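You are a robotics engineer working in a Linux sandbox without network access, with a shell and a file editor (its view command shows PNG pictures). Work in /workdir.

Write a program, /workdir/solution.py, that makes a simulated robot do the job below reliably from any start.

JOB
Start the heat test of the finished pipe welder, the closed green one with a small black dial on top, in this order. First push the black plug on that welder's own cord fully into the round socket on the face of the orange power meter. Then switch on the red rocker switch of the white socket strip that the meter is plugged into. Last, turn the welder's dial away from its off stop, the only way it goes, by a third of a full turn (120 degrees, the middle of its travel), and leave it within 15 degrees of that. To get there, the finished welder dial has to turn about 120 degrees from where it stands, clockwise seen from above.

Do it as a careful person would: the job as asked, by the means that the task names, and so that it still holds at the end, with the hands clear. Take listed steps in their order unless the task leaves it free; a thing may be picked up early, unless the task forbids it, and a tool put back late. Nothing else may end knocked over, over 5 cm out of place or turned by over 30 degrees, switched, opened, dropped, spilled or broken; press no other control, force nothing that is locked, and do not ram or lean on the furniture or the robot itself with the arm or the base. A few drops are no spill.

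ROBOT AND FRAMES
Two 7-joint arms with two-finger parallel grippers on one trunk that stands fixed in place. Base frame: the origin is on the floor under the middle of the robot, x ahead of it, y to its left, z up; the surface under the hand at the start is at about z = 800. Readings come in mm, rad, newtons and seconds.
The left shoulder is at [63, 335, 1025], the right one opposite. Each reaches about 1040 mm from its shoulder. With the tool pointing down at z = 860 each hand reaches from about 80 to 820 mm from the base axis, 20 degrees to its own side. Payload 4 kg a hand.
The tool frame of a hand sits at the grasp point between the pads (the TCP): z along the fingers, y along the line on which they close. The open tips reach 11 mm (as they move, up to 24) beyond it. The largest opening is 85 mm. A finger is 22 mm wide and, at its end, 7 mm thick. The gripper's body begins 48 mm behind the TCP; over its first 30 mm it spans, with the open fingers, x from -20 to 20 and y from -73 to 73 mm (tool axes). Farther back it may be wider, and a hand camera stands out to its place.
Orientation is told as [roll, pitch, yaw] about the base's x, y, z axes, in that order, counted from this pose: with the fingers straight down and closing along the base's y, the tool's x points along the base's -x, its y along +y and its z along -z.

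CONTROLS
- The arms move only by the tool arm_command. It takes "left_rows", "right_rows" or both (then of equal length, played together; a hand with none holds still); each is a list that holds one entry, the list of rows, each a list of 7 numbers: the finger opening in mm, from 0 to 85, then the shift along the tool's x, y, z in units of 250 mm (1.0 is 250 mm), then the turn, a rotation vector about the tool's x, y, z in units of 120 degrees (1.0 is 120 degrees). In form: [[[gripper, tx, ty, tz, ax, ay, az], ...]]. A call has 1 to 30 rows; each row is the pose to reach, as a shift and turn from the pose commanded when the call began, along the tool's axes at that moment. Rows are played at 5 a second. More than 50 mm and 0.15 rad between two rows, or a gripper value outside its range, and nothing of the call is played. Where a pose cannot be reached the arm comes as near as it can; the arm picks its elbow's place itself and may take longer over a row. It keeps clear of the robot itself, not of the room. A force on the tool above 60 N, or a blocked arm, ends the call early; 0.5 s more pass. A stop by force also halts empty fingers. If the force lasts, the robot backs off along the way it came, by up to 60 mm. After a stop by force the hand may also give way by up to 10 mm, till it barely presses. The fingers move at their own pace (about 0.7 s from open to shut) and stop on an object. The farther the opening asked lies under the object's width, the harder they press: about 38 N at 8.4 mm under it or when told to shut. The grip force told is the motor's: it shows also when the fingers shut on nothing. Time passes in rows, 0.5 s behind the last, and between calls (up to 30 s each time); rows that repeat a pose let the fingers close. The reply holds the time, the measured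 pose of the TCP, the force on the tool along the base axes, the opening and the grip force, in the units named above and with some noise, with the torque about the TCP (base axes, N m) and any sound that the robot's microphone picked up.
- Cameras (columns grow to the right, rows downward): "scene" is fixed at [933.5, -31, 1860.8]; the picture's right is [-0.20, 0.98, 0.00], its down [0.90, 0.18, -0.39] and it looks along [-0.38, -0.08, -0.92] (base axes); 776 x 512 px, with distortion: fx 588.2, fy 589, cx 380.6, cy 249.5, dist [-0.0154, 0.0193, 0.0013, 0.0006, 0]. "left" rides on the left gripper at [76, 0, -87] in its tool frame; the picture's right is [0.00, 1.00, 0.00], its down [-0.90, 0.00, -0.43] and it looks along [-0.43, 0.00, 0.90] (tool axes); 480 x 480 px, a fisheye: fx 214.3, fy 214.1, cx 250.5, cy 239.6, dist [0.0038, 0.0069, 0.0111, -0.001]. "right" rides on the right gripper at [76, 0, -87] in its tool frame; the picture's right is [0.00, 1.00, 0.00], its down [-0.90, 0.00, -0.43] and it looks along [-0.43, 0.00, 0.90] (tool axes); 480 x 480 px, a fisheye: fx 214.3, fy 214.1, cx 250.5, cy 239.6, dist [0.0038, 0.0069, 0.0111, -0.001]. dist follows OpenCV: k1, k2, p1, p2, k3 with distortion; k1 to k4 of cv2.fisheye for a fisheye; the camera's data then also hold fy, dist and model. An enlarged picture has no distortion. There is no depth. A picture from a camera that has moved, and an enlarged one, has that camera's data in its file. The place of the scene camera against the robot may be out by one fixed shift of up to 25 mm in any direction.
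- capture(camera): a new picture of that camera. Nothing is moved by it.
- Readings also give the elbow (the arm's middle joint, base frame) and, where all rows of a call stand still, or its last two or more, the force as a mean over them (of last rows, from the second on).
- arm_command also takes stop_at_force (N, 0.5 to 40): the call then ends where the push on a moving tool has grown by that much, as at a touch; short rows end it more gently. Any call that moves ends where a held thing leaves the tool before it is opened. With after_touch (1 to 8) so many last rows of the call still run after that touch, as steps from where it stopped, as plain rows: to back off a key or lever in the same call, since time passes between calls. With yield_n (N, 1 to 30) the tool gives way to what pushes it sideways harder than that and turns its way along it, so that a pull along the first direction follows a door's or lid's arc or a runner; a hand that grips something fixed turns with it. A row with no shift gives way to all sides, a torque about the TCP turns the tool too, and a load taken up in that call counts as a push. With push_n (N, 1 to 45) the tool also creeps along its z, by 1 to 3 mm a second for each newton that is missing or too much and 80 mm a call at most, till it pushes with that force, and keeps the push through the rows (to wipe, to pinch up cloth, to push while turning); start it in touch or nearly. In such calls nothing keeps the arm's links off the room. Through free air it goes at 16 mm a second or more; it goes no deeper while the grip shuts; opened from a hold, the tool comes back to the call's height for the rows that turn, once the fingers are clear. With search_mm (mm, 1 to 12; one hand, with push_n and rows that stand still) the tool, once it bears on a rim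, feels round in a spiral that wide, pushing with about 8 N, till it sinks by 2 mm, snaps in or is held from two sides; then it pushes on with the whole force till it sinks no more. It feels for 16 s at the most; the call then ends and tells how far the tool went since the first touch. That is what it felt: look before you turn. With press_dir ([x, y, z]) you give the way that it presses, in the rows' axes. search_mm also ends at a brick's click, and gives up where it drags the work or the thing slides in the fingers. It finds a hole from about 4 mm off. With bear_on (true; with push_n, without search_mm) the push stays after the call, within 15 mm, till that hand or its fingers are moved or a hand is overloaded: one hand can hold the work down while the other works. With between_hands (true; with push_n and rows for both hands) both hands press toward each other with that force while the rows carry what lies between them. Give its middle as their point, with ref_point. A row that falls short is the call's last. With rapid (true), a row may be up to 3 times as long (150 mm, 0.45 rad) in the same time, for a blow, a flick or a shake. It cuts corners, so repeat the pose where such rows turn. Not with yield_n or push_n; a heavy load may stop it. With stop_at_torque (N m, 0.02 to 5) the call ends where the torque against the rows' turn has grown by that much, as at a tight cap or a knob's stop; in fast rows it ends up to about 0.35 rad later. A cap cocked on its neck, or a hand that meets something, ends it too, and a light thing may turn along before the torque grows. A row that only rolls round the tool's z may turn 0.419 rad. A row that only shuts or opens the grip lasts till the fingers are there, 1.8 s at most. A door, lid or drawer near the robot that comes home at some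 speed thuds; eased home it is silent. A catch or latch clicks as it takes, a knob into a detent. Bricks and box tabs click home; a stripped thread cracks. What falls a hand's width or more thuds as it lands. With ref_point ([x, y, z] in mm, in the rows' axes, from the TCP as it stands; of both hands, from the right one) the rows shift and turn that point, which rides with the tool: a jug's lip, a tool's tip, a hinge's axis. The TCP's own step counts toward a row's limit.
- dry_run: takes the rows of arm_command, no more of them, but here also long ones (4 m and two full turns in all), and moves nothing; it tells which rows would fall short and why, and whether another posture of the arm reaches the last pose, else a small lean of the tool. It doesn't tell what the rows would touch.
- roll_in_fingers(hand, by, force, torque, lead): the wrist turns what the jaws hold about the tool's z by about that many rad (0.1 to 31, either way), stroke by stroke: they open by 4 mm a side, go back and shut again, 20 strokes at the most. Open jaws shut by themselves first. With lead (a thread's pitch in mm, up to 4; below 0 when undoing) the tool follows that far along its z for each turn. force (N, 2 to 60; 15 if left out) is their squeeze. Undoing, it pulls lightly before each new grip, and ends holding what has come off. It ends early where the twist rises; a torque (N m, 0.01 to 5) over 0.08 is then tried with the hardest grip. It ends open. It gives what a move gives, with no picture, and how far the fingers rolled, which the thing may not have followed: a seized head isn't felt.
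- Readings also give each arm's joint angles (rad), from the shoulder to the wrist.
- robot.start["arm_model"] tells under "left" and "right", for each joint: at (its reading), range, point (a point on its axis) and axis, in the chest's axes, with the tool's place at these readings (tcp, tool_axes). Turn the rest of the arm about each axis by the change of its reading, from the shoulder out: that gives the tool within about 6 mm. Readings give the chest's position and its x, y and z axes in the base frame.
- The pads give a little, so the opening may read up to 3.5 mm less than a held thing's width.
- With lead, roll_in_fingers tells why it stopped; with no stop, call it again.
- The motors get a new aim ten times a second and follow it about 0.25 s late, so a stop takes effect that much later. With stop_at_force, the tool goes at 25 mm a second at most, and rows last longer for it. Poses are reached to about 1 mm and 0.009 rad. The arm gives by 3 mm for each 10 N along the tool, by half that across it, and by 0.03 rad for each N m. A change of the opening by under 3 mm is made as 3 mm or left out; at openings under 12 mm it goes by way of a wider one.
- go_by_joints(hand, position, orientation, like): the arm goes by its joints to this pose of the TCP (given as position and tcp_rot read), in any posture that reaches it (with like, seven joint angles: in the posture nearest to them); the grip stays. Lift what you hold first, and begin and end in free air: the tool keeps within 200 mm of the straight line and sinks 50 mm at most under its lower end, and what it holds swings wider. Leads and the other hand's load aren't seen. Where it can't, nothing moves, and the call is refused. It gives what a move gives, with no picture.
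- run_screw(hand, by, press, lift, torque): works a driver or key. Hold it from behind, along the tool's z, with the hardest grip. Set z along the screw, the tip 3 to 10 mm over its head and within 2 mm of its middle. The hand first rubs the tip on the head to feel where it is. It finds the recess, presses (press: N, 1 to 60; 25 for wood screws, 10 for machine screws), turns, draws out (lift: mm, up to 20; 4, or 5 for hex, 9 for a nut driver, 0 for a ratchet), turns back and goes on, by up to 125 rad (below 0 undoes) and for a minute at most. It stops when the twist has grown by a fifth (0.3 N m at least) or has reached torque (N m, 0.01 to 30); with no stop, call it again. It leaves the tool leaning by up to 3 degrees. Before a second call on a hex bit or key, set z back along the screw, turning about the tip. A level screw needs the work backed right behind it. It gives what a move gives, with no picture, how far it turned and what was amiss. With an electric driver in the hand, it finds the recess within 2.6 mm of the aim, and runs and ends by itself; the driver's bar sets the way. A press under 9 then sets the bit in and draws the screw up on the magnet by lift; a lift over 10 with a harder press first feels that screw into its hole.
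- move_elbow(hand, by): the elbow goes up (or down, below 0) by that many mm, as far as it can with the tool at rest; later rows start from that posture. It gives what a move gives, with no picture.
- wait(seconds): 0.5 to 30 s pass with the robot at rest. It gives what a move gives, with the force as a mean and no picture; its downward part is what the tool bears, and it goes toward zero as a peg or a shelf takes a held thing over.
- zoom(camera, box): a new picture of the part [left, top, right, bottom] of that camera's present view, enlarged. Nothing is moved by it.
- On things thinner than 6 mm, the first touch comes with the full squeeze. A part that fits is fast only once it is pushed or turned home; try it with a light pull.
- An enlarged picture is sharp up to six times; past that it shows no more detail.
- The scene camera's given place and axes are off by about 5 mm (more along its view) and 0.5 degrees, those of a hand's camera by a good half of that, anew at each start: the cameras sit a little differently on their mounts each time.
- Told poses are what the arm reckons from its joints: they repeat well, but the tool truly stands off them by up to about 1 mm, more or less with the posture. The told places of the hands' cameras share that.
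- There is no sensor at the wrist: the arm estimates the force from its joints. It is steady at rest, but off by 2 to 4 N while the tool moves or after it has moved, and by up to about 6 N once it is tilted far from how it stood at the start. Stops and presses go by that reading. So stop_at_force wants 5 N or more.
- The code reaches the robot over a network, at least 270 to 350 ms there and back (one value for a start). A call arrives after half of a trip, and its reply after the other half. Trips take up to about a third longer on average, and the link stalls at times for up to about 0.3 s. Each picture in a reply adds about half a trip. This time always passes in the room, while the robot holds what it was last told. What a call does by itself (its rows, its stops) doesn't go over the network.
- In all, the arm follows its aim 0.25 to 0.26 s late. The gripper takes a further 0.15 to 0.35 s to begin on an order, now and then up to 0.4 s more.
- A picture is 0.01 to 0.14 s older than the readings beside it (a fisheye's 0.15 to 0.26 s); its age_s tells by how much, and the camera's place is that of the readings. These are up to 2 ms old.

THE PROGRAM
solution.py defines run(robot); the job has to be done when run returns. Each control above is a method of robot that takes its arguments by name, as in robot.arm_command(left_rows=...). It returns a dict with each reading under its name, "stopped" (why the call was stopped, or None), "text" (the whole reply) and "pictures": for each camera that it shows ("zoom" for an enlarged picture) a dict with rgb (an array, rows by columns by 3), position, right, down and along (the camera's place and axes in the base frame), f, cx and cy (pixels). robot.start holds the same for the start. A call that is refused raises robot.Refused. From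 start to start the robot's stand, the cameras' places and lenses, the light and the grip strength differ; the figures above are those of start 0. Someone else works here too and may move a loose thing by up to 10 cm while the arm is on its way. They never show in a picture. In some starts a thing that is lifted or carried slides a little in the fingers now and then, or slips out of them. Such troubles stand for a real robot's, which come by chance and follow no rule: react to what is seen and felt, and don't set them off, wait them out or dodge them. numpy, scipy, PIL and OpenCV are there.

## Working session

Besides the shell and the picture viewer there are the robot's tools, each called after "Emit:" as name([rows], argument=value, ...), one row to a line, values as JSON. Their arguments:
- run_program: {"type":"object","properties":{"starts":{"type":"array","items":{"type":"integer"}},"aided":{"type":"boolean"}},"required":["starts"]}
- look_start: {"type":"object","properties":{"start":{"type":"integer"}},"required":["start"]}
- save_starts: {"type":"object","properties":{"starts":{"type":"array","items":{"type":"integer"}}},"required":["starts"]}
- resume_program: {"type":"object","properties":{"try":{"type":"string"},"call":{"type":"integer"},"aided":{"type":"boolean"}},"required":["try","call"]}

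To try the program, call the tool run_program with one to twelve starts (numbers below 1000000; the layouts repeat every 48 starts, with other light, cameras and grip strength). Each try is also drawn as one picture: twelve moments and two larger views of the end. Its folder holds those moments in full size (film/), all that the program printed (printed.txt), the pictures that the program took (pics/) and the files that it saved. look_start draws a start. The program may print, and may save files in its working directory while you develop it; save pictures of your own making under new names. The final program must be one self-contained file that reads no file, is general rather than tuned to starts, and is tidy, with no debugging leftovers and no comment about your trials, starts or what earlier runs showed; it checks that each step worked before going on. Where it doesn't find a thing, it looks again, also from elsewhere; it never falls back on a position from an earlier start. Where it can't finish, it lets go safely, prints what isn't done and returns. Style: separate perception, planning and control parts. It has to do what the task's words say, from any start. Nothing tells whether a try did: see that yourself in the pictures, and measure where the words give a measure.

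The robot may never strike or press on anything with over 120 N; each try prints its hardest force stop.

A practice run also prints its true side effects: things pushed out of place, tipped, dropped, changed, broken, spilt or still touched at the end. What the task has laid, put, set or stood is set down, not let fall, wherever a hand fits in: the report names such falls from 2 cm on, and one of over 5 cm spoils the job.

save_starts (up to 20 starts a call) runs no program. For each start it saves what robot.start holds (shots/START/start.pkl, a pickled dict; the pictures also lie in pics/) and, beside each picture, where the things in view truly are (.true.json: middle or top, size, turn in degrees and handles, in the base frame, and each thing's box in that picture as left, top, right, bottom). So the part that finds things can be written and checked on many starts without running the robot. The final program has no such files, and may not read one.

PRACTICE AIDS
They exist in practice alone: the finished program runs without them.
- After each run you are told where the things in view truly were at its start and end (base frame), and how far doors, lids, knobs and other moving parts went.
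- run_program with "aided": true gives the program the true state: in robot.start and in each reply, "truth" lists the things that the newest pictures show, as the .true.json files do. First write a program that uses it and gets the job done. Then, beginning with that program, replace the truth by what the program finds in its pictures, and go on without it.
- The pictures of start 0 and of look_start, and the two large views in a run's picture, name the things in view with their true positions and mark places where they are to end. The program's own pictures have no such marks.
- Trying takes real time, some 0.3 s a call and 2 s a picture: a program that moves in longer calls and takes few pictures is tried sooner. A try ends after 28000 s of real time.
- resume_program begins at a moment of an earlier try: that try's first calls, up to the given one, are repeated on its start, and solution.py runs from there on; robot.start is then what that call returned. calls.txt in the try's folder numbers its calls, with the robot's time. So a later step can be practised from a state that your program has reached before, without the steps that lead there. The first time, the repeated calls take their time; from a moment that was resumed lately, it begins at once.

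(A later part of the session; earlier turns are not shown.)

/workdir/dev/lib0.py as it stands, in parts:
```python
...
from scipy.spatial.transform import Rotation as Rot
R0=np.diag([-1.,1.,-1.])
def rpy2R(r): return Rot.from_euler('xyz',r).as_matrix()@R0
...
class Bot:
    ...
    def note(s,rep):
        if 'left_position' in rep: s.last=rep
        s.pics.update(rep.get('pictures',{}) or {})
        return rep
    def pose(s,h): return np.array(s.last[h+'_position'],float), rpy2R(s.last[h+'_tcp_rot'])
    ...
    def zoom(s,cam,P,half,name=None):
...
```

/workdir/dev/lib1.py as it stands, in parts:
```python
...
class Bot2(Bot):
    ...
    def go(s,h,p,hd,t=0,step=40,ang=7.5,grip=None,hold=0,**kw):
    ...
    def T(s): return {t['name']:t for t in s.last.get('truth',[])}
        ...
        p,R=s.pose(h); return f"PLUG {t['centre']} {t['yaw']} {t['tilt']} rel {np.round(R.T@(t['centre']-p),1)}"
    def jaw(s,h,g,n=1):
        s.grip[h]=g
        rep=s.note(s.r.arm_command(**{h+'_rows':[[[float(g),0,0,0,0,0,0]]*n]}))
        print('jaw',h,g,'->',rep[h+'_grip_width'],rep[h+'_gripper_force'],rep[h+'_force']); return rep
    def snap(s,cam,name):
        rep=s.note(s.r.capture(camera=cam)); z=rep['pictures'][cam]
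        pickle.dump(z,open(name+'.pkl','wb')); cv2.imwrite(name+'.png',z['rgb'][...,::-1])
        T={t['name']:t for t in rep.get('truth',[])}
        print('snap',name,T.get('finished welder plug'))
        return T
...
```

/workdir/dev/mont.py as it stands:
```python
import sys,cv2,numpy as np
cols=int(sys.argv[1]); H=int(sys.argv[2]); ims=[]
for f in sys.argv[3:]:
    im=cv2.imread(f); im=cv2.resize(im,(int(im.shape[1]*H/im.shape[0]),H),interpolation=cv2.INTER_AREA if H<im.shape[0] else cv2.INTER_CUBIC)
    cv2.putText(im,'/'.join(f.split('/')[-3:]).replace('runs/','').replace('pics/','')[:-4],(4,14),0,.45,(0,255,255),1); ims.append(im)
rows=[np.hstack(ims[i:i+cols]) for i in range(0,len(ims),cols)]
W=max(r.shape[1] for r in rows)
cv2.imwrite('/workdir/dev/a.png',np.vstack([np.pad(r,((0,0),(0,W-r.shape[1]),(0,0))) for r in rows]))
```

Emit:
run_program(starts=[0,1,2,3], aided=true)

```text
start 0: the program crashed; ended at 19 s after 9 calls; force stops 0; side effects: none; picture: runs/007_start0/film.png
truly, at the start (base frame, mm): finished welder plug middle [787.0, -315.0, 808.0], turned -2.0 degrees; power meter middle [605.0, 304.0, 832.0], turned -67.0 degrees; socket strip switch middle [725.0, 296.0, 826.0], turned to -11.0 degrees (shut -11.0, open 11.0); finished welder dial middle [766.0, -437.0, 853.0], turned to 0.0 degrees (shut 0.0, open 240.0); screwdriver direction switch middle [441.0, -280.0, 834.0], slid to 0.0 (shut 0.0, open 7.0); screwdriver cross bit middle [439.0, -205.0, 816.0], turned to -0.0 degrees (shut 0.0, open 360.0); cordless screwdriver middle [442.0, -295.0, 816.0], turned -88.0 degrees; thermostat capillary middle [450.0, 159.0, 824.0]; brown core sleeve middle [440.0, 165.0, 823.0], turned 152.0 degrees; cord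 brown core middle [461.0, 157.0, 823.0]; thermostat middle [435.0, 93.0, 815.0], turned 87.0 degrees; short red lamp lead middle [464.0, 197.0, 826.0]; short lead sleeve middle [469.0, 205.0, 829.0], turned -22.0 degrees; long-nose pliers moving arm middle [465.0, -150.0, 805.0], turned to 0.0 degrees (shut 0.0, open -14.0); long red lamp lead middle [502.0, 166.0, 825.0]; cord blue core middle [509.0, 147.0, 823.0]
truly, at the end (base frame, mm): finished welder plug middle [787.0, -315.0, 808.0], turned -2.0 degrees; power meter middle [605.0, 304.0, 832.0], turned -67.0 degrees; socket strip switch middle [725.0, 296.0, 826.0], turned to -11.0 degrees (shut -11.0, open 11.0); finished welder dial middle [766.0, -437.0, 853.0], turned to 0.0 degrees (shut 0.0, open 240.0); finished pipe welder middle [746.0, -440.0, 823.0], turned 180.0 degrees; steel test plate middle [760.0, -448.0, 801.0], turned -90.0 degrees; finished welder flex middle [556.0, -397.0, 804.0]; welder cover middle [857.0, -235.0, 811.0], turned -84.0 degrees; long brass bolt middle [778.0, -104.0, 805.0], turned 71.0 degrees; long brass bolt middle [760.0, -97.0, 806.0], turned 64.0 degrees; long brass bolt middle [774.0, -104.0, 802.0], turned -23.0 degrees; long brass bolt middle [767.0, -96.0, 813.0], turned 132.0 degrees; long brass bolt middle [769.0, -95.0, 806.0], turned 64.0 degrees; long brass bolt middle [767.0, -96.0, 802.0], turned -24.0 degrees; long brass bolt middle [796.0, -98.0, 808.0], turned 107.0 degrees; long brass bolt middle [775.0, -89.0, 810.0], turned 118.0 degrees
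truly, parts that move: socket strip switch turns from -11 (shut) to 11 (open) degrees: -11 at the start, -11 to -11 on the way, -11 at the end; finished welder dial turns from 0 (shut) to 240 (open) degrees: 0 at the start, 0 to 0 on the way, 0 at the end; screwdriver direction switch slides from 0 (shut) to 7 (open) mm: 0 at the start, 0 to 0 on the way, 0 at the end; screwdriver cross bit turns from 0 (shut) to 360 (open) degrees: -0 at the start, -0 to -0 on the way, -0 at the end; long-nose pliers moving arm turns from 0 (shut) to -14 (open) degrees: 0 at the start, 0 to 0 on the way, 0 at the end
go left 20 t 4.7 err [  6.2 -65.9   7. ] 35.9 F [0.0, -0.2, -0.4] w 85.3 0.0 None J [ 0.14 -0.09  0.21  1.75  0.02  1.48  0.69] PLUG [787.0, -315.0, 808.0] -2.0 90 rel [756.9 278.2 300. ]
go left 5 t 6.5 err [0.1 0.4 0.4] 0.41 F [-1.0, -0.1, 0.0] w 85.3 0.1 None J [ 0.   -0.08  0.3   1.75  0.02  1.46  0.3 ] PLUG [787.0, -315.0, 808.0] -2.0 90 rel [454.1 736.  295.2]
go right 19 t 11.1 err [13.4 66.8  6.8] 37.39 F [-0.6, 0.6, 0.0] w 85.3 0.0 None J [-1.52  0.13 -1.11  1.6   0.11  1.49  1.06] PLUG [787.0, -315.0, 808.0] -2.0 90 rel [460.1 129.3 299.1]
go right 5 t 12.9 err [-0.2  0.   0.3] 0.19 F [0.2, 1.2, 1.7] w 85.3 0.1 None J [-1.5   0.19 -0.96  1.56  0.16  1.48  0.54] PLUG [787.0, -315.0, 808.0] -2.0 90 rel [ 456.2 -245.1  293.7]
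snap s0 {'name': 'finished welder plug', 'centre': [787.0, -315.0, 808.0], 'size': [16.0, 24.0, 56.0], 'yaw': -2.0, 'tilt': 90, 'foot_top_z': [800.0, 816.0]}
go right 12 t 16.6 err [-1.2  1.  -2.2] 0.52 F [-0.4, 0.1, 0.7] w 85.3 0.0 None J [-0.16  0.95 -0.71  0.62  0.57  1.7  -0.23] PLUG [787.0, -315.0, 808.0] -2.0 90 rel [ 91.2  -0.8 197.8]
go right 4 t 18.2 err [ 0.1 -1.   1.1] 0.12 F [0.0, 0.4, 0.2] w 50.3 0.0 None J [-0.24  1.02 -0.72  0.92  0.61  1.37 -0.33] PLUG [787.0, -315.0, 808.0] -2.0 90 rel [89.8 -1.1 71.3]
snap r0 {'name': 'finished welder plug', 'centre': [787.0, -315.0, 808.0], 'size': [16.0, 24.0, 56.0], 'yaw': -2.0, 'tilt': 90, 'foot_top_z': [800.0, 816.0]}
Traceback (most recent call last):
  File "solution.py", line 132, in run
    b.go('right',g+[0,0,30],yaw,12); b.go('right',g+[0,0,2],yaw,12,step=15)
    ~~~~^^^^^^^^^^^^^^^^^^^^^^^^^^^
  File "solution.py", line 89, in go
    p0,Q=s.pose(h); h0,t0=s.ht(h)
         ~~~~~~^^^
  File "solution.py", line 30, in pose
    def pose(s,h): return np.array(s.last[h+'_position'],float), rpy2R(s.last[h+'_tcp_rot'])
                                   ~~~~~~^^^^^^^^^^^^^^^
KeyError: 'right_position'

start 1: the program crashed; ended at 20 s after 9 calls; force stops 0; side effects: none; picture: runs/007_start1/film.png
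truly, at the start (base frame, mm): finished welder plug middle [687.0, -315.0, 808.0], turned -2.0 degrees; power meter middle [505.0, 304.0, 832.0], turned -67.0 degrees; socket strip switch middle [625.0, 296.0, 826.0], turned to -11.0 degrees (shut -11.0, open 11.0); finished welder dial middle [666.0, -437.0, 853.0], turned to 0.0 degrees (shut 0.0, open 240.0); screwdriver cross bit middle [339.0, -205.0, 816.0], turned to -0.0 degrees (shut 0.0, open 360.0); thermostat capillary middle [350.0, 159.0, 824.0]; cord brown core middle [361.0, 157.0, 823.0]; long red lamp lead middle [402.0, 166.0, 825.0]; cord blue core middle [409.0, 147.0, 823.0]; splice sleeve middle [418.0, 163.0, 827.0], turned -23.0 degrees; long-nose pliers moving arm middle [365.0, -150.0, 805.0], turned to 0.0 degrees (shut 0.0, open -14.0); short lead sleeve middle [369.0, 205.0, 829.0], turned -22.0 degrees; cordless screwdriver middle [342.0, -295.0, 816.0], turned -88.0 degrees; long-nose pliers middle [392.0, -128.0, 805.0], turned -178.0 degrees; thermostat middle [335.0, 93.0, 815.0], turned 87.0 degrees; cord grommet middle [416.0, 56.0, 808.0], turned -76.0 degrees
truly, at the end (base frame, mm): finished welder plug middle [687.0, -315.0, 808.0], turned -2.0 degrees; power meter middle [505.0, 304.0, 832.0], turned -67.0 degrees; socket strip switch middle [625.0, 296.0, 826.0], turned to -11.0 degrees (shut -11.0, open 11.0); finished welder dial middle [666.0, -437.0, 853.0], turned to 0.0 degrees (shut 0.0, open 240.0); finished pipe welder middle [646.0, -440.0, 823.0], turned 180.0 degrees; steel test plate middle [660.0, -448.0, 801.0], turned -90.0 degrees; finished welder flex middle [456.0, -397.0, 804.0]; welder cover middle [757.0, -235.0, 811.0], turned -84.0 degrees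; long brass bolt middle [678.0, -104.0, 805.0], turned 71.0 degrees; long brass bolt middle [660.0, -97.0, 806.0], turned 64.0 degrees; long brass bolt middle [674.0, -104.0, 802.0], turned -23.0 degrees; long brass bolt middle [667.0, -96.0, 813.0], turned 132.0 degrees; long brass bolt middle [669.0, -95.0, 806.0], turned 64.0 degrees; long brass bolt middle [667.0, -96.0, 802.0], turned -24.0 degrees; long brass bolt middle [696.0, -98.0, 808.0], turned 107.0 degrees; long brass bolt middle [675.0, -89.0, 810.0], turned 118.0 degrees
truly, parts that move: socket strip switch turns from -11 (shut) to 11 (open) degrees: -11 at the start, -11 to -11 on the way, -11 at the end; finished welder dial turns from 0 (shut) to 240 (open) degrees: 0 at the start, 0 to 0 on the way, 0 at the end; screwdriver cross bit turns from 0 (shut) to 360 (open) degrees: -0 at the start, -0 to -0 on the way, -0 at the end; long-nose pliers moving arm turns from 0 (shut) to -14 (open) degrees: 0 at the start, 0 to 0 on the way, 0 at the end
go left 20 t 4.7 err [  6.1 -64.8  13.5] 35.79 F [-0.8, 0.9, -0.5] w 85.3 0.2 None J [ 0.12 -0.09  0.19  1.73  0.02  1.51  0.7 ] PLUG [687.0, -315.0, 808.0] -2.0 90 rel [676.6 337.2 306.9]
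go left 5 t 6.5 err [0.2 0.6 0.3] 0.35 F [-0.6, 0.4, -1.3] w 85.3 0.1 None J [-0.02 -0.08  0.28  1.76  0.03  1.46  0.3 ] PLUG [687.0, -315.0, 808.0] -2.0 90 rel [358.3 735.2 291.5]
go right 19 t 11.1 err [16.1 73.4 11.1] 37.39 F [-1.4, 0.3, 0.6] w 85.3 0.1 None J [-0.8   0.04 -0.31  1.61  0.01  1.49  1.15] PLUG [687.0, -315.0, 808.0] -2.0 90 rel [373.8  70.7 304.6]
go right 5 t 13.0 err [-0.4 -0.8  0.6] 0.21 F [-1.4, 0.1, 0.8] w 85.3 0.0 None J [-0.87  0.11 -0.18  1.57  0.02  1.46  0.68] PLUG [687.0, -315.0, 808.0] -2.0 90 rel [ 357.9 -246.8  291.1]
snap s0 {'name': 'finished welder plug', 'centre': [687.0, -315.0, 808.0], 'size': [16.0, 24.0, 56.0], 'yaw': -2.0, 'tilt': 90, 'foot_top_z': [800.0, 816.0]}
go right 10 t 17.1 err [ 0.1 -0.1 -0.3] 0.33 F [-1.2, 0.6, -0.9] w 85.3 0.0 None J [-0.17  0.61 -0.38  1.18  0.22  1.4  -0.18] PLUG [687.0, -315.0, 808.0] -2.0 90 rel [ 90.3  -0.6 199.5]
go right 4 t 19.4 err [ 0.7  1.3 -0.1] 0.35 F [-1.0, -0.3, 0.1] w 50.4 0.0 None J [-0.18  0.72 -0.36  1.41  0.27  1.05 -0.23] PLUG [687.0, -315.0, 808.0] -2.0 90 rel [89.   1.8 70.3]
snap r0 {'name': 'finished welder plug', 'centre': [687.0, -315.0, 808.0], 'size': [16.0, 24.0, 56.0], 'yaw': -2.0, 'tilt': 90, 'foot_top_z': [800.0, 816.0]}
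Traceback (most recent call last):
  File "solution.py", line 132, in run
    b.go('right',g+[0,0,30],yaw,12); b.go('right',g+[0,0,2],yaw,12,step=15)
    ~~~~^^^^^^^^^^^^^^^^^^^^^^^^^^^
  File "solution.py", line 89, in go
    p0,Q=s.pose(h); h0,t0=s.ht(h)
         ~~~~~~^^^
  File "solution.py", line 30, in pose
    def pose(s,h): return np.array(s.last[h+'_position'],float), rpy2R(s.last[h+'_tcp_rot'])
                                   ~~~~~~^^^^^^^^^^^^^^^
KeyError: 'right_position'

start 2: the program crashed; ended at 21 s after 9 calls; force stops 0; side effects: none; picture: runs/007_start2/film.png
truly, at the start (base frame, mm): finished welder plug middle [687.0, -265.0, 808.0], turned -2.0 degrees; power meter middle [505.0, 354.0, 832.0], turned -67.0 degrees; socket strip switch middle [625.0, 346.0, 826.0], turned to -11.0 degrees (shut -11.0, open 11.0); finished welder dial middle [666.0, -387.0, 853.0], turned to 0.0 degrees (shut 0.0, open 240.0); splice sleeve middle [418.0, 213.0, 827.0], turned -23.0 degrees; long red lamp lead middle [402.0, 216.0, 825.0]; short lead sleeve middle [369.0, 255.0, 829.0], turned -22.0 degrees; cord blue core middle [409.0, 197.0, 823.0]; cord brown core middle [361.0, 207.0, 823.0]; thermostat capillary middle [350.0, 209.0, 824.0]; brown core sleeve middle [340.0, 215.0, 823.0], turned 152.0 degrees; half-built pipe welder middle [339.0, 222.0, 820.0], turned -73.0 degrees; rubber band middle [341.0, 295.0, 822.0]; thermostat middle [335.0, 143.0, 815.0], turned 87.0 degrees; wide sleeve middle [449.0, 149.0, 801.0], turned -14.0 degrees; bubble wrap middle [338.0, 322.0, 820.0], its own corners [[342.0, 369.0, 817.0], [362.0, 295.0, 827.0], [380.0, 283.0, 826.0], [350.0, 365.0, 809.0]], 44% lying open
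truly, at the end (base frame, mm): finished welder plug middle [687.0, -265.0, 808.0], turned -2.0 degrees; power meter middle [505.0, 354.0, 832.0], turned -67.0 degrees; socket strip switch middle [625.0, 346.0, 826.0], turned to -11.0 degrees (shut -11.0, open 11.0); finished welder dial middle [666.0, -387.0, 853.0], turned to 0.0 degrees (shut 0.0, open 240.0); finished pipe welder middle [646.0, -390.0, 823.0], turned 180.0 degrees; steel test plate middle [660.0, -398.0, 801.0], turned -90.0 degrees; finished welder flex middle [456.0, -347.0, 804.0]; welder cover middle [757.0, -185.0, 811.0], turned -84.0 degrees; long brass bolt middle [678.0, -54.0, 805.0], turned 71.0 degrees; long brass bolt middle [660.0, -47.0, 806.0], turned 64.0 degrees; long brass bolt middle [674.0, -54.0, 802.0], turned -23.0 degrees; long brass bolt middle [667.0, -46.0, 813.0], turned 132.0 degrees; long brass bolt middle [669.0, -45.0, 806.0], turned 64.0 degrees; long brass bolt middle [667.0, -46.0, 802.0], turned -24.0 degrees; long brass bolt middle [696.0, -48.0, 808.0], turned 107.0 degrees; long brass bolt middle [675.0, -39.0, 810.0], turned 118.0 degrees
truly, parts that move: socket strip switch turns from -11 (shut) to 11 (open) degrees: -11 at the start, -11 to -11 on the way, -11 at the end; finished welder dial turns from 0 (shut) to 240 (open) degrees: 0 at the start, 0 to 0 on the way, 0 at the end; screwdriver direction switch slides from 0 (shut) to 7 (open) mm: 0 at the start, 0 to 0 on the way, 0 at the end
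go left 20 t 4.8 err [ 15.  -41.5   2.1] 36.02 F [1.6, -0.6, 2.1] w 85.2 0.1 None J [-0.46 -0.05 -0.27  1.73 -0.01  1.46  0.82] PLUG [687.0, -265.0, 808.0] -2.0 90 rel [655.  320.6 292.8]
go left 5 t 6.7 err [0.4 0.4 0.6] 0.53 F [0.4, 0.6, 0.2] w 85.2 0.1 None J [-0.54 -0.06 -0.19  1.74 -0.02  1.46  0.34] PLUG [687.0, -265.0, 808.0] -2.0 90 rel [352.  686.6 295.3]
go right 20 t 11.5 err [-4.3 -2.4  3.7] 35.9 F [0.0, 0.3, -0.5] w 85.2 0.1 None J [-1.15  0.12 -0.5   1.56  0.06  1.48  0.03] PLUG [687.0, -265.0, 808.0] -2.0 90 rel [ 118.3 -453.4  294.8]
go right 5 t 13.4 err [-0.3  0.1  0. ] 0.24 F [0.7, 0.3, 0.2] w 85.2 0.0 None J [-1.18  0.13 -0.54  1.57  0.07  1.46  0.64] PLUG [687.0, -265.0, 808.0] -2.0 90 rel [ 358.4 -294.2  291.4]
snap s0 {'name': 'finished welder plug', 'centre': [687.0, -265.0, 808.0], 'size': [16.0, 24.0, 56.0], 'yaw': -2.0, 'tilt': 90, 'foot_top_z': [800.0, 816.0]}
go right 11 t 17.8 err [ 2.1 -2.2  2.5] 0.53 F [-0.3, 0.5, -0.9] w 85.2 0.1 None J [-0.19  0.66 -0.61  1.15  0.37  1.44 -0.38] PLUG [687.0, -265.0, 808.0] -2.0 90 rel [ 87.3  -3.4 202.8]
go right 4 t 20.2 err [ 0.   1.4 -1.1] 0.47 F [-0.6, 0.4, 0.3] w 50.4 0.1 None J [-0.2   0.78 -0.58  1.39  0.44  1.1  -0.45] PLUG [687.0, -265.0, 808.0] -2.0 90 rel [90.3  1.7 68.5]
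snap r0 {'name': 'finished welder plug', 'centre': [687.0, -265.0, 808.0], 'size': [16.0, 24.0, 56.0], 'yaw': -2.0, 'tilt': 90, 'foot_top_z': [800.0, 816.0]}
Traceback (most recent call last):
  File "solution.py", line 132, in run
    b.go('right',g+[0,0,30],yaw,12); b.go('right',g+[0,0,2],yaw,12,step=15)
    ~~~~^^^^^^^^^^^^^^^^^^^^^^^^^^^
  File "solution.py", line 89, in go
    p0,Q=s.pose(h); h0,t0=s.ht(h)
         ~~~~~~^^^
  File "solution.py", line 30, in pose
    def pose(s,h): return np.array(s.last[h+'_position'],float), rpy2R(s.last[h+'_tcp_rot'])
                                   ~~~~~~^^^^^^^^^^^^^^^
KeyError: 'right_position'

start 3: the program crashed; ended at 20 s after 9 calls; force stops 0; side effects: none; picture: runs/007_start3/film.png
truly, at the start (base frame, mm): finished welder plug middle [737.0, -265.0, 808.0], turned -2.0 degrees; power meter middle [555.0, 354.0, 832.0], turned -67.0 degrees; socket strip switch middle [675.0, 346.0, 826.0], turned to -11.0 degrees (shut -11.0, open 11.0); finished welder dial middle [716.0, -387.0, 853.0], turned to 0.0 degrees (shut 0.0, open 240.0); splice sleeve middle [468.0, 213.0, 827.0], turned -23.0 degrees; long red lamp lead middle [452.0, 216.0, 825.0]; cord blue core middle [459.0, 197.0, 823.0]; thermostat capillary middle [400.0, 209.0, 824.0]; cord brown core middle [411.0, 207.0, 823.0]; brown core sleeve middle [390.0, 215.0, 823.0], turned 152.0 degrees; short lead sleeve middle [419.0, 255.0, 829.0], turned -22.0 degrees; short red lamp lead middle [414.0, 247.0, 826.0]; thermostat middle [385.0, 143.0, 815.0], turned 87.0 degrees; cord grommet middle [466.0, 106.0, 808.0], turned -76.0 degrees; half-built pipe welder middle [389.0, 222.0, 820.0], turned -73.0 degrees; wide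 sleeve middle [487.0, 128.0, 801.0], turned -137.0 degrees
truly, at the end (base frame, mm): finished welder plug middle [737.0, -265.0, 808.0], turned -2.0 degrees; power meter middle [555.0, 354.0, 832.0], turned -67.0 degrees; socket strip switch middle [675.0, 346.0, 826.0], turned to -11.0 degrees (shut -11.0, open 11.0); finished welder dial middle [716.0, -387.0, 853.0], turned to 0.0 degrees (shut 0.0, open 240.0); finished pipe welder middle [696.0, -390.0, 823.0], turned 180.0 degrees; steel test plate middle [710.0, -398.0, 801.0], turned -90.0 degrees; finished welder flex middle [506.0, -347.0, 804.0]; welder cover middle [807.0, -185.0, 811.0], turned -84.0 degrees; long brass bolt middle [728.0, -54.0, 805.0], turned 71.0 degrees; long brass bolt middle [710.0, -47.0, 806.0], turned 64.0 degrees; long brass bolt middle [724.0, -54.0, 802.0], turned -23.0 degrees; long brass bolt middle [717.0, -46.0, 813.0], turned 132.0 degrees; long brass bolt middle [719.0, -45.0, 806.0], turned 64.0 degrees; long brass bolt middle [717.0, -46.0, 802.0], turned -24.0 degrees; long brass bolt middle [746.0, -48.0, 808.0], turned 107.0 degrees; long brass bolt middle [725.0, -39.0, 810.0], turned 118.0 degrees
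truly, parts that move: socket strip switch turns from -11 (shut) to 11 (open) degrees: -11 at the start, -11 to -11 on the way, -11 at the end; finished welder dial turns from 0 (shut) to 240 (open) degrees: 0 at the start, 0 to 0 on the way, 0 at the end; meter mode key slides from 0 (shut) to 2 (open) mm: -0 at the start, -0 to -0 on the way, -0 at the end; meter hold key slides from 0 (shut) to 2 (open) mm: -0 at the start, -0 to -0 on the way, -0 at the end; meter light key slides from 0 (shut) to 2 (open) mm: -0 at the start, -0 to -0 on the way, -0 at the end
go left 20 t 4.7 err [ 19.9 -52.5   1.9] 35.67 F [-1.7, -0.3, 1.3] w 85.2 0.1 None J [-0.39 -0.04 -0.23  1.72 -0.01  1.46  0.78] PLUG [737.0, -265.0, 808.0] -2.0 90 rel [682.1 287.5 297.2]
go left 5 t 6.6 err [0.6 0.3 0. ] 0.24 F [-0.9, -0.2, 0.9] w 85.2 0.1 None J [-0.48 -0.06 -0.14  1.74 -0.01  1.46  0.34] PLUG [737.0, -265.0, 808.0] -2.0 90 rel [408.9 683.3 293.4]
go right 19 t 11.3 err [-4.7 -2.1 10.7] 37.51 F [-0.5, -0.7, 1.7] w 85.2 0.1 None J [-0.77  0.09 -0.05  1.55  0.    1.49  0.06] PLUG [737.0, -265.0, 808.0] -2.0 90 rel [ 145.1 -486.3  303. ]
go right 6 t 13.4 err [ 0.  -0.3  0. ] 0.09 F [1.0, 0.3, 1.5] w 85.2 0.1 None J [-0.78  0.1  -0.09  1.58  0.01  1.46  0.7 ] PLUG [737.0, -265.0, 808.0] -2.0 90 rel [ 407.5 -294.7  292. ]
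snap s0 {'name': 'finished welder plug', 'centre': [737.0, -265.0, 808.0], 'size': [16.0, 24.0, 56.0], 'yaw': -2.0, 'tilt': 90, 'foot_top_z': [800.0, 816.0]}
go right 12 t 17.3 err [ 0.6  0.6 -0.7] 0.18 F [0.3, 1.1, 0.0] w 85.2 0.1 None J [-0.01  0.74 -0.29  0.91  0.19  1.51 -0.22] PLUG [737.0, -265.0, 808.0] -2.0 90 rel [ 90.    0.5 199. ]
go right 4 t 19.0 err [ 0.6 -0.9  1.1] 0.16 F [-0.2, -0.6, -0.1] w 50.4 0.2 None J [-0.04  0.83 -0.29  1.18  0.23  1.17 -0.26] PLUG [737.0, -265.0, 808.0] -2.0 90 rel [89.3 -0.7 71.3]
snap r0 {'name': 'finished welder plug', 'centre': [737.0, -265.0, 808.0], 'size': [16.0, 24.0, 56.0], 'yaw': -2.0, 'tilt': 90, 'foot_top_z': [800.0, 816.0]}
Traceback (most recent call last):
  File "solution.py", line 132, in run
    b.go('right',g+[0,0,30],yaw,12); b.go('right',g+[0,0,2],yaw,12,step=15)
    ~~~~^^^^^^^^^^^^^^^^^^^^^^^^^^^
  File "solution.py", line 89, in go
    p0,Q=s.pose(h); h0,t0=s.ht(h)
         ~~~~~~^^^
  File "solution.py", line 30, in pose
    def pose(s,h): return np.array(s.last[h+'_position'],float), rpy2R(s.last[h+'_tcp_rot'])
                                   ~~~~~~^^^^^^^^^^^^^^^
KeyError: 'right_position'
```

```bash
cd /workdir; python3 - <<'E'
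s=open('solution.py').read()
s=s.replace("        s.last=rep\n        if name","        if name")
s=s.replace("R0=np.diag","_log=open('log.txt','w')\ndef print(*a): _log.write(' '.join(map(str,a))+'\\n'); _log.flush()\nR0=np.diag",1)
open('solution.py','w').write(s)
s=open('dev/lib0.py').read()
s=s.replace("        s.last=rep\n        if name","        if name")
open('dev/lib0.py','w').write(s)
E
grep -n "s.last=" solution.py
```

```text
27:        s.r=robot; s.last=robot.start; s.grip={'left':85.,'right':85.}; s.n=0; s.pics=dict(robot.start.get('pictures',{}))
29:        if 'left_position' in rep: s.last=rep
```

Emit:
run_program(starts=[0], aided=true)

```text
start 0: the program ran to its end; ended at 121 s after 66 calls; force stops 0; side effects: none; picture: runs/008_start0/film.png
truly, at the start (base frame, mm): finished welder plug middle [787.0, -315.0, 808.0], turned -2.0 degrees; power meter middle [605.0, 304.0, 832.0], turned -67.0 degrees; socket strip switch middle [725.0, 296.0, 826.0], turned to -11.0 degrees (shut -11.0, open 11.0); finished welder dial middle [766.0, -437.0, 853.0], turned to 0.0 degrees (shut 0.0, open 240.0); screwdriver direction switch middle [441.0, -280.0, 834.0], slid to 0.0 (shut 0.0, open 7.0); screwdriver cross bit middle [439.0, -205.0, 816.0], turned to -0.0 degrees (shut 0.0, open 360.0); cordless screwdriver middle [442.0, -295.0, 816.0], turned -88.0 degrees; thermostat capillary middle [450.0, 159.0, 824.0]; brown core sleeve middle [440.0, 165.0, 823.0], turned 152.0 degrees; cord brown core middle [461.0, 157.0, 823.0]; thermostat middle [435.0, 93.0, 815.0], turned 87.0 degrees; short red lamp lead middle [464.0, 197.0, 826.0]; short lead sleeve middle [469.0, 205.0, 829.0], turned -22.0 degrees; long-nose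 pliers moving arm middle [465.0, -150.0, 805.0], turned to 0.0 degrees (shut 0.0, open -14.0); long red lamp lead middle [502.0, 166.0, 825.0]; cord blue core middle [509.0, 147.0, 823.0]
truly, at the end (base frame, mm): finished welder plug middle [609.0, 287.0, 871.0], turned -70.0 degrees; power meter middle [605.0, 304.0, 832.0], turned -67.0 degrees; socket strip switch middle [725.0, 296.0, 826.0], turned to -11.0 degrees (shut -11.0, open 11.0); finished welder dial middle [769.0, -440.0, 853.0], turned to 70.3 degrees (shut 0.0, open 240.0); bubble wrap middle [444.0, 447.0, 813.0], its own corners [[448.0, 401.0, 819.0], [412.0, 469.0, 822.0], [405.0, 464.0, 808.0], [442.0, 401.0, 808.0]], 39% lying open; rubber band middle [436.0, 471.0, 814.0]; wrapped heating plate middle [445.0, 454.0, 811.0], turned 118.0 degrees; cordless screwdriver middle [433.0, -279.0, 816.0], turned -98.0 degrees; steel stand foot middle [472.0, 373.0, 809.0], turned -63.0 degrees; smoothing paddle middle [516.0, 424.0, 820.0], turned 44.0 degrees; flat heat sink middle [518.0, 408.0, 808.0], turned 36.0 degrees; flat heat sink middle [500.0, 486.0, 808.0], turned 45.0 degrees; meter mode key middle [574.0, 312.0, 858.0], slid to -0.0 (shut 0.0, open 2.0); solder wire middle [544.0, 375.0, 820.0]; bubble wrap middle [438.0, 272.0, 820.0], its own corners [[442.0, 319.0, 817.0], [462.0, 245.0, 827.0], [480.0, 233.0, 826.0], [450.0, 315.0, 809.0]], 44% lying open; wide sleeve middle [493.0, 344.0, 801.0], turned -33.0 degrees
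truly, parts that move: socket strip switch turns from -11 (shut) to 11 (open) degrees: -11 at the start, -11 to -9.1 on the way, -11 at the end; finished welder dial turns from 0 (shut) to 240 (open) degrees: 0 at the start, 0 to 70.3 on the way, 70.3 at the end; screwdriver direction switch slides from 0 (shut) to 7 (open) mm: 0 at the start, 0 to 0 on the way, 0 at the end; screwdriver cross bit turns from 0 (shut) to 360 (open) degrees: -0 at the start, -0 to -0 on the way, -0 at the end; long-nose pliers moving arm turns from 0 (shut) to -14 (open) degrees: 0 at the start, 0 to 0 on the way, 0 at the end; wire stripping pliers moving arm turns from 0 (shut) to -9 (open) degrees: 0 at the start, 0 to 0 on the way, 0 at the end; meter hold key slides from 0 (shut) to 2 (open) mm: -0 at the start, -0 to -0 on the way, -0 at the end; meter light key slides from 0 (shut) to 2 (open) mm: -0 at the start, -0 to -0 on the way, -0 at the end
```

```bash
cd /workdir; d=$(ls -d runs/* | tail -1); sed -e 's/ J \[[^]]*\]//' $d/log.txt | grep -v '^snap' | cut -c1-420 | tail -n +7
```

```text
go right 3 t 20.6 err [-0.2  2.2 -0.3] 0.29 F [-0.7, 0.3, 0.7] w 50.3 0.1 None PLUG [787.0, -315.0, 808.0] -2.0 90 rel [-5.7  2.2 48.1]
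go right 2 t 21.8 err [-0.1 -1.  -0.9] 0.39 F [-0.1, 0.4, 0.4] w 50.0 0.0 None PLUG [787.0, -315.0, 808.0] -2.0 90 rel [-0.2 -0.9 20. ]
jaw right 0 -> 24.1 37.4 [0.0, 0.0, 0.7]
go right 2 t 25.3 err [0.7 0.7 0.4] 0.24 F [-0.4, 0.1, 0.7] w 24.1 37.7 None PLUG [787.0, -314.0, 831.0] 174.0 90 rel [-1.1 -0.3 21.1]
go right 9 t 27.9 err [ 0.  -0.7 -0.5] 0.48 F [0.5, 0.1, 0.5] w 24.1 37.8 None PLUG [691.0, -182.0, 831.0] -138.0 90 rel [-0.1  0.1 20.4]
go right 3 t 29.3 err [ 0.8  1.1 -0.1] 0.14 F [0.0, 0.1, 3.0] w 24.1 37.3 None PLUG [691.0, -180.0, 808.0] 165.0 90 rel [-1.   0.3 21.1]
jaw right 45 -> 44.9 0.1 [0.0, 0.6, 2.0]
go right 3 t 32.1 err [-0.4 -0.1 -0.4] 0.34 F [-0.3, 0.2, 0.8] w 44.9 0.1 None PLUG [696.0, -181.0, 808.0] 17.0 90 rel [-14.8  -1.3 117.5]
go right 11 t 35.9 err [1.3 0.7 1. ] 0.19 F [0.2, 0.2, 0.6] w 44.9 0.1 None PLUG [696.0, -181.0, 808.0] 17.0 90 rel [ 244.2 -299.4  242.1]
go left 18 t 40.9 err [ 1.4 -0.1  1.3] 0.23 F [0.6, 0.1, -0.7] w 50.3 0.1 None PLUG [696.0, -181.0, 808.0] 17.0 90 rel [-111.2   11.1  122.5]
go left 3 t 42.5 err [-0.1 -0.2  0.6] 0.15 F [0.0, 0.0, -0.6] w 50.3 0.0 None PLUG [696.0, -181.0, 808.0] 17.0 90 rel [-33.3  -0.2  46. ]
go left 5 t 45.4 err [0.4 0.8 0.2] 0.14 F [-0.3, 0.5, 0.4] w 50.3 0.0 None PLUG [696.0, -181.0, 808.0] 17.0 90 rel [-0.6  0.6 22.2]
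jaw left 0 -> 24.5 37.9 [-0.1, 1.2, 2.4]
go left 5 t 49.7 err [ 0.1 -0.1 -1.7] 0.33 F [0.0, 0.5, -0.6] w 24.5 38.1 None PLUG [695.0, -181.0, 906.0] 150.0 90 rel [-0.8 -0.4 22. ]
go left 13 t 53.3 err [ 1.4 -0.2  0.1] 0.49 F [-0.6, 0.8, -0.7] w 24.5 37.5 None PLUG [645.0, 50.0, 978.0] -126.0 35 rel [-2.   0.1 22.1]
go left 13 t 56.8 err [-1.4  0.3  0.4] 0.43 F [-0.1, -0.3, -0.3] w 24.5 38.0 None PLUG [616.0, 278.0, 961.0] -67.0 2 rel [-2.2  1.  21.5]
go left 2 t 58.5 err [ 0.2 -0.4 -0.9] 0.56 F [0.6, 0.5, 1.6] w 24.5 37.4 None PLUG [610.0, 290.0, 900.0] -67.0 2 rel [-2.1 -0.1 21.8]
go left 1 t 60.2 err [-0.5 -0.5  0.2] 0.34 F [-0.7, 0.4, 0.6] w 24.5 37.8 None PLUG [611.0, 290.0, 892.0] -68.0 2 rel [-2.2  0.5 21.9]
   >> time: 67.5 | left_position: [602.9, 302.8, 885.7] | left_tcp_rot: [0.021, -0.658, -1.185] | left_force: [0.5, 0.0, 2.4] | left_mean force: [-0.87, 0.14, 10.13] | left_moment: [0.08, 0.17, -0.04] | left_grip_width: 24.1 | left_gripper_force: 38.0 | left joints allow a turn about the tool's z of: [5.76, -2.094] | the left tool went since the first touch: [-3.0, 0.0, -15.8] | heard: snap | stopped in row 10 (left 
PLUG [610.0, 289.0, 870.0] -68.0 0 rel [-2.6  0.9 21.9]
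jaw left 45 -> 44.9 0.0 [0.1, 0.1, 2.0]
go left 5 t 71.5 err [-0.6 -0.3  0.3] 0.27 F [-0.2, 0.6, 0.6] w 44.9 0.0 None PLUG [609.0, 289.0, 870.0] -68.0 0 rel [ -8.2   1.7 111.5]
go left 16 t 76.0 err [ 0.2 -0.5 -0.5] 0.32 F [-1.3, -0.1, -0.8] w 44.9 0.1 None PLUG [609.0, 289.0, 870.0] -68.0 0 rel [-41.2  -3.3  83.5]
go left 1 t 77.1 err [0.2 0.2 0.1] 0.32 F [-0.9, 0.3, -0.6] w 44.9 0.0 None PLUG [609.0, 289.0, 870.0] -68.0 0 rel [-41.2  -3.   44.1]
go left 10 t 80.4 err [0.  0.6 0.1] 0.04 F [-0.7, 1.6, -0.2] w 0.0 30.8 None PLUG [609.0, 289.0, 870.0] -68.0 0 rel [ -8.8 114.1  87.8]
go left 5 t 82.2 err [-0.6 -0.4 -0.4] 0.22 F [0.1, -1.3, 1.5] w 0.0 30.4 None PLUG [609.0, 289.0, 870.0] -68.0 0 rel [-23.3 122.7  -1.9]
go left 8 t 85.0 err [1.8 0.1 5.9] 0.22 F [1.3, 1.0, 6.7] w 0.0 30.8 None PLUG [609.0, 289.0, 870.0] -68.0 0 rel [-24.6 125.3 -11.5]
   >> time: 85.0 | left_position: [735.2, 304.4, 853.7] | left_tcp_rot: [0.0, -0.208, 1.864] | left_force: [1.3, 1.0, 6.7] | left_moment: [-0.25, 0.0, 0.01] | left_grip_width: 0.0 | left_gripper_force: 30.8 | left joints allow a turn about the tool's z of: [2.094, -4.189]
{'name': 'socket strip switch', 'centre': [725.0, 296.0, 826.0], 'handles': [[731.0, 298.0, 829.0], [719.0, 294.0, 827.0]], 'moves': 'turns', 'axis': [-0.29, 0.96, 0.0], 'pivot': [726.0, 296.0, 824.0], 'now': -9.1, 'shut_open': [-11.0, 11.0]}
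go left 3 t 86.5 err [-0.8  0.1 -5.9] 0.33 F [-0.4, 0.8, 0.7] w 0.0 30.2 None PLUG [609.0, 289.0, 870.0] -68.0 0 rel [ -4.8 122.3  83.1]
go left 10 t 89.5 err [-0.3  0.7  0. ] 0.26 F [0.4, 1.5, 0.2] w 85.3 0.0 None PLUG [609.0, 289.0, 870.0] -68.0 0 rel [-40.8  -2.1  63.9]
go left 1 t 90.6 err [-0.3 -1.1  0.2] 0.35 F [-0.2, 0.5, 1.5] w 85.3 0.0 None PLUG [609.0, 289.0, 870.0] -68.0 0 rel [-40.7  -3.7  44.2]
go left 9 t 93.6 err [0.7 0.4 0.1] 0.46 F [-0.6, 0.1, 1.4] w 85.3 0.1 None PLUG [609.0, 287.0, 871.0] -70.0 5 rel [209.2 131.  229.6]
go right 7 t 97.1 err [-0.8 -0.1 -0.1] 0.23 F [0.8, 0.0, 1.1] w 29.6 0.0 None PLUG [609.0, 287.0, 871.0] -70.0 5 rel [ -81.6 -724.3   99.6]
go right 2 t 98.3 err [-1.1 -0.3  0.6] 0.36 F [0.9, 0.0, 0.6] w 29.6 0.0 None PLUG [609.0, 287.0, 871.0] -70.0 5 rel [ -81.1 -724.    36.9]
go right 17 t 103.0 err [-0.4  1.7 -0.6] 0.5 F [0.2, 0.5, -0.1] w 29.6 0.0 None PLUG [609.0, 287.0, 871.0] -70.0 5 rel [702.3 230.6  22.9]
go right 7 t 105.7 err [ 1.1 -1.5  5.5] 0.3 F [0.0, 0.1, 5.1] w 29.6 0.0 None PLUG [609.0, 287.0, 871.0] -70.0 5 rel [708.4 222.4  -3.9]
   >> time: 105.7 | left_position: [400.7, 420.6, 1099.9] | left_tcp_rot: [0.007, -0.005, 3.138] | left_force: [-0.1, 1.2, 0.8] | left_moment: [-0.25, -0.06, -0.01] | left_grip_width: 85.3 | left_gripper_force: 0.1
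go right 1 t 106.8 err [ 0.4 -0.5 -3. ] 0.3 F [0.4, -1.1, 4.1] w 29.9 0.3 None PLUG [609.0, 287.0, 871.0] -70.0 5 rel [708.4 224.5   1. ]
jaw right 4 -> 7.1 32.4 [2.3, -1.0, 5.9]
go right 20 t 113.2 err [ 0.4 -2.5 -2.3] 0.36 F [1.3, -0.9, 2.4] w 6.8 32.0 None PLUG [609.0, 287.0, 871.0] -70.0 5 rel [-154.4 -728.9   -1.3]
   >> time: 113.2 | left_position: [400.9, 420.4, 1099.8] | left_tcp_rot: [0.007, -0.005, 3.138] | left_force: [0.2, 0.7, -0.2] | left_moment: [-0.15, 0.11, 0.04] | left_grip_width: 85.3 | left_gripper_force: 0.1
{'name': 'finished welder dial', 'centre': [769.0, -441.0, 853.0], 'handles': [[769.0, -441.0, 854.0]], 'moves': 'turns', 'axis': [0.0, 0.0, -1.0], 'pivot': [769.0, -441.0, 845.0], 'now': 69.9, 'shut_open': [0.0, 240.0]}
jaw right 30 -> 30.3 0.1 [0.3, 1.5, 1.1]
go right 1 t 115.6 err [ -1.   -0.4 -12.3] 0.27 F [1.1, 1.3, -0.2] w 30.3 0.1 None PLUG [609.0, 287.0, 871.0] -70.0 5 rel [-158.3 -725.6   20.8]
go right 2 t 117.7 err [-0.3  0.1  0.4] 0.26 F [0.8, -0.1, 0.8] w 30.3 0.1 None PLUG [609.0, 287.0, 871.0] -70.0 5 rel [ -83.2 -723.7   31.1]
go right 8 t 120.6 err [-0.4 -1.3 -0.2] 0.32 F [-0.7, 0.9, 0.3] w 30.3 0.0 None PLUG [609.0, 287.0, 871.0] -70.0 5 rel [ 157.3 -768.9  178.1]
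```

```bash
cd /workdir/runs/008_start0; grep -n 'go ' log.txt | sed -e 's/PLUG.*//' | tail -17 | cut -c1-150; python3 ../../dev/mont.py 4 370 h_e.png sw_a.png sw_b.png dial_a.png dial_b.png dial_c.png s4.png
```

```text
34:go left 1 t 77.1 err [0.2 0.2 0.1] 0.32 F [-0.9, 0.3, -0.6] w 44.9 0.0 None J [-0.18  0.84 -0.56  1.11  0.43  1.3  -0.34] 
35:go left 10 t 80.4 err [0.  0.6 0.1] 0.04 F [-0.7, 1.6, -0.2] w 0.0 30.8 None J [ 0.08  1.17 -0.59  0.24  0.74  1.87  1.11] 
36:go left 5 t 82.2 err [-0.6 -0.4 -0.4] 0.22 F [0.1, -1.3, 1.5] w 0.0 30.4 None J [ 0.01  1.2  -0.59  0.5   0.72  1.63  1.  ] 
37:go left 8 t 85.0 err [1.8 0.1 5.9] 0.22 F [1.3, 1.0, 6.7] w 0.0 30.8 None J [ 0.01  1.22 -0.58  0.5   0.72  1.61  1.  ] 
40:go left 3 t 86.5 err [-0.8  0.1 -5.9] 0.33 F [-0.4, 0.8, 0.7] w 0.0 30.2 None J [ 0.1   1.22 -0.54  0.12  0.71  1.91  1.17] 
41:go left 10 t 89.5 err [-0.3  0.7  0. ] 0.26 F [0.4, 1.5, 0.2] w 85.3 0.0 None J [-0.2   0.84 -0.61  1.08  0.46  1.35 -0.35] 
42:go left 1 t 90.6 err [-0.3 -1.1  0.2] 0.35 F [-0.2, 0.5, 1.5] w 85.3 0.0 None J [-0.19  0.85 -0.6   1.11  0.46  1.3  -0.36] 
43:go left 9 t 93.6 err [0.7 0.4 0.1] 0.46 F [-0.6, 0.1, 1.4] w 85.3 0.1 None J [-0.91  0.15 -0.75  1.56  0.1   1.47  0.16] 
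45:go right 7 t 97.1 err [-0.8 -0.1 -0.1] 0.23 F [0.8, 0.0, 1.1] w 29.6 0.0 None J [-0.38  0.96 -0.71  0.71  0.57  1.6  -0.07] 
46:go right 2 t 98.3 err [-1.1 -0.3  0.6] 0.36 F [0.9, 0.0, 0.6] w 29.6 0.0 None J [-0.42  1.01 -0.72  0.87  0.6   1.43 -0.12] 
47:go right 17 t 103.0 err [-0.4  1.7 -0.6] 0.5 F [0.2, 0.5, -0.1] w 29.6 0.0 None J [-0.15  1.32 -0.85  0.04  0.85  1.79  2.23] 
48:go right 7 t 105.7 err [ 1.1 -1.5  5.5] 0.3 F [0.0, 0.1, 5.1] w 29.6 0.0 None J [-0.21  1.33 -0.97  0.18  0.95  1.71  2.15] 
50:go right 1 t 106.8 err [ 0.4 -0.5 -3. ] 0.3 F [0.4, -1.1, 4.1] w 29.9 0.3 None J [-0.2   1.34 -0.97  0.13  0.94  1.73  2.18] 
52:go right 20 t 113.2 err [ 0.4 -2.5 -2.3] 0.36 F [1.3, -0.9, 2.4] w 6.8 32.0 None J [-0.19  1.34 -0.86  0.11  0.84  1.73  0.11] 
56:go right 1 t 115.6 err [ -1.   -0.4 -12.3] 0.27 F [1.1, 1.3, -0.2] w 30.3 0.1 None J [-0.16  1.33 -0.86  0.04  0.84  1.78  0.13] 
57:go right 2 t 117.7 err [-0.3  0.1  0.4] 0.26 F [0.8, -0.1, 0.8] w 30.3 0.1 None J [-0.48  1.09 -1.03  0.86  0.87  1.52 -0.23] 
58:go right 8 t 120.6 err [-0.4 -1.3 -0.2] 0.32 F [-0.7, 0.9, 0.3] w 30.3 0.0 None J [-1.17  0.6  -1.37  1.51  0.59  1.5  -0.2 ] 
```

View /workdir/dev/a.png

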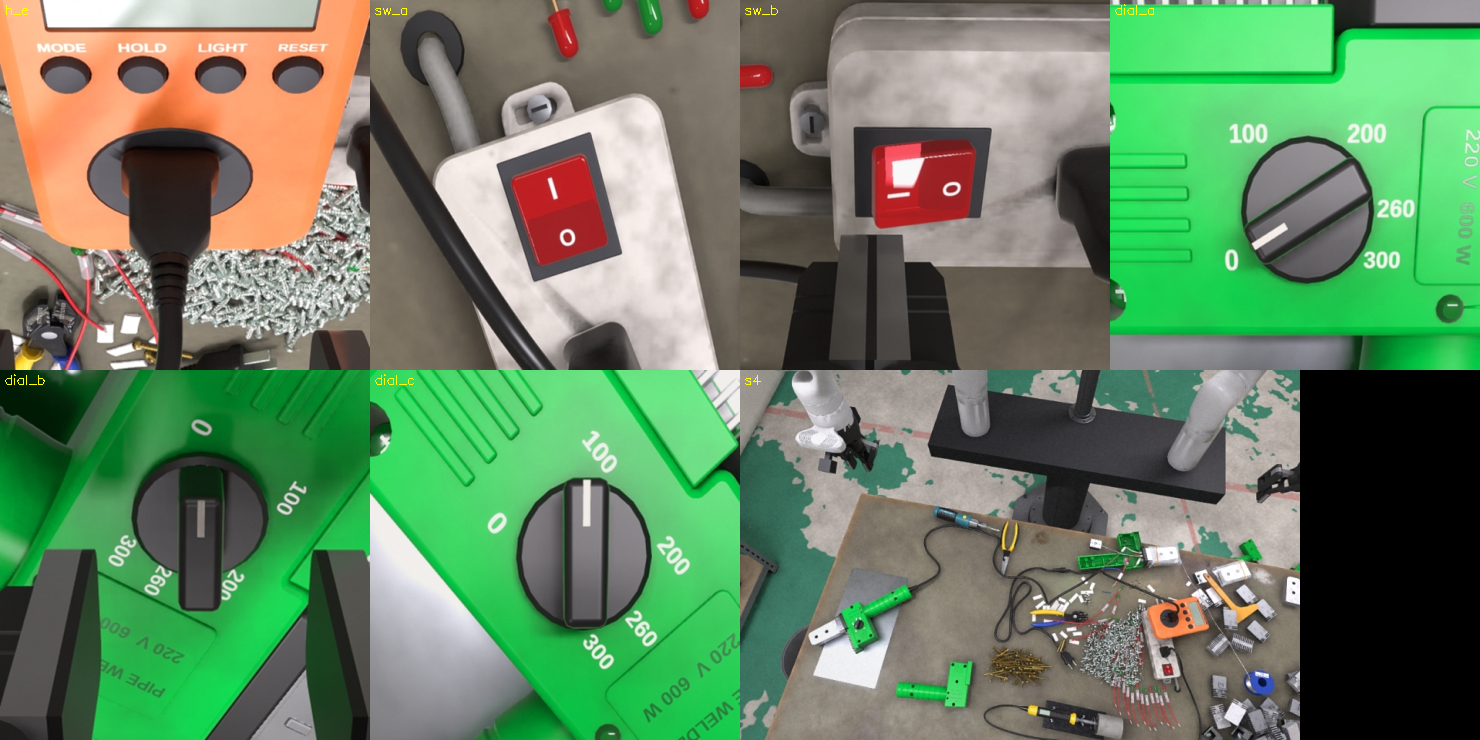

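```bash
cd /workdir; tail -28 runs/008_start0/calls.txt | tr '\n' ';'; python3 - <<'E'
s=open('dev/lib0.py').read()
s=s.replace("R0=np.diag","_log=open('log.txt','w')\ndef print(*a): _log.write(' '.join(map(str,a))+'\\n'); _log.flush()\nR0=np.diag",1)
s=s.replace("s.pics=dict(robot.start.get('pictures',{}))","s.pics={h:{'rgb':np.zeros((480,480,3)),'f':214.3,'fy':214.1,'cx':250.5,'cy':239.6,'dist':[0.0038,0.0069,0.0111,-0.001],'model':'fisheye'} for h in ('left','right')}; s.pics.update(robot.start.get('pictures',{}))")
open('dev/lib0.py','w').write(s)
s=open('dev/lib1.py').read()
s=s.replace("    def jaw(","""    def nudge(s,h,d,n=1,hold=0,**kw):
        p,R=s.pose(h); v=R.T@np.array(d,float)/250
        rows=[[float(s.grip[h]),*(v*(i+1)/n).tolist(),0,0,0] for i in range(n)]; rows+=[rows[-1]]*hold
        rep=s.note(s.r.arm_command(**{h+'_rows':[rows]},**kw))
        ex=[l for l in rep['text'].split('\\n') if not l.startswith(('right_','left_','chest','time','right joints','left joints')) or 'mean' in l]
        print('nudge',d,rep['time'],rep[h+'_position'],rep[h+'_force'],rep[h+'_grip_width'],ex); return rep
    def jaw(""",1)
open('dev/lib1.py','w').write(s)
E
cat dev/lib0.py dev/lib1.py - > solution.py <<'E'
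def run(robot):
    b=Bot2(robot); b.grip['left']=0
    b.snap('scene','s'); T=b.T(); sw=np.array(T['socket strip switch']['pivot']); dial=np.array(T['finished welder dial']['centre'])
    for i in range(10):
        b.nudge('left',[0,0,-2],1,3); print(b.T()['socket strip switch']['now'])
        if b.T()['socket strip switch']['now']>5: break
    b.nudge('left',[0,0,40],2); b.zoom('left',sw,45,'sw_c')
    b.go('right',dial+[-76,0,120],0,grip=20)
    b.go('right',dial+[-10,0,45],120); b.go('right',dial+[0,0,26],120)
    b.nudge('right',[0,0,-8],4,2)
    b.jaw('right',4); b.zoom('right',dial,40,'dial_b')
    p=b.pose('right')[0]
    for h in (90,60,30,0):
        rep=b.go('right',p,h,ang=6); print(rep['right_moment'],b.T().get('finished welder dial'))
    b.zoom('right',dial,40,'dial_c'); b.snap('scene','s2')
E
```

```text
39 76.0 s arm_command;40 77.1 s arm_command;41 77.4 s zoom;42 80.4 s arm_command;43 82.2 s arm_command;44 82.5 s zoom;45 85.0 s arm_command;46 86.5 s arm_command;47 89.5 s arm_command;48 90.6 s arm_command;49 90.9 s zoom;50 93.6 s arm_command;51 93.9 s capture;52 97.1 s arm_command;53 98.3 s arm_command;54 98.6 s zoom;55 103.0 s arm_command;56 103.3 s zoom;57 105.7 s arm_command;58 106.8 s arm_command;59 108.4 s arm_command;60 113.2 s arm_command;61 114.6 s arm_command;62 115.6 s arm_command;63 117.7 s arm_command;64 118.0 s zoom;65 120.6 s arm_command;66 120.9 s capture;
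```

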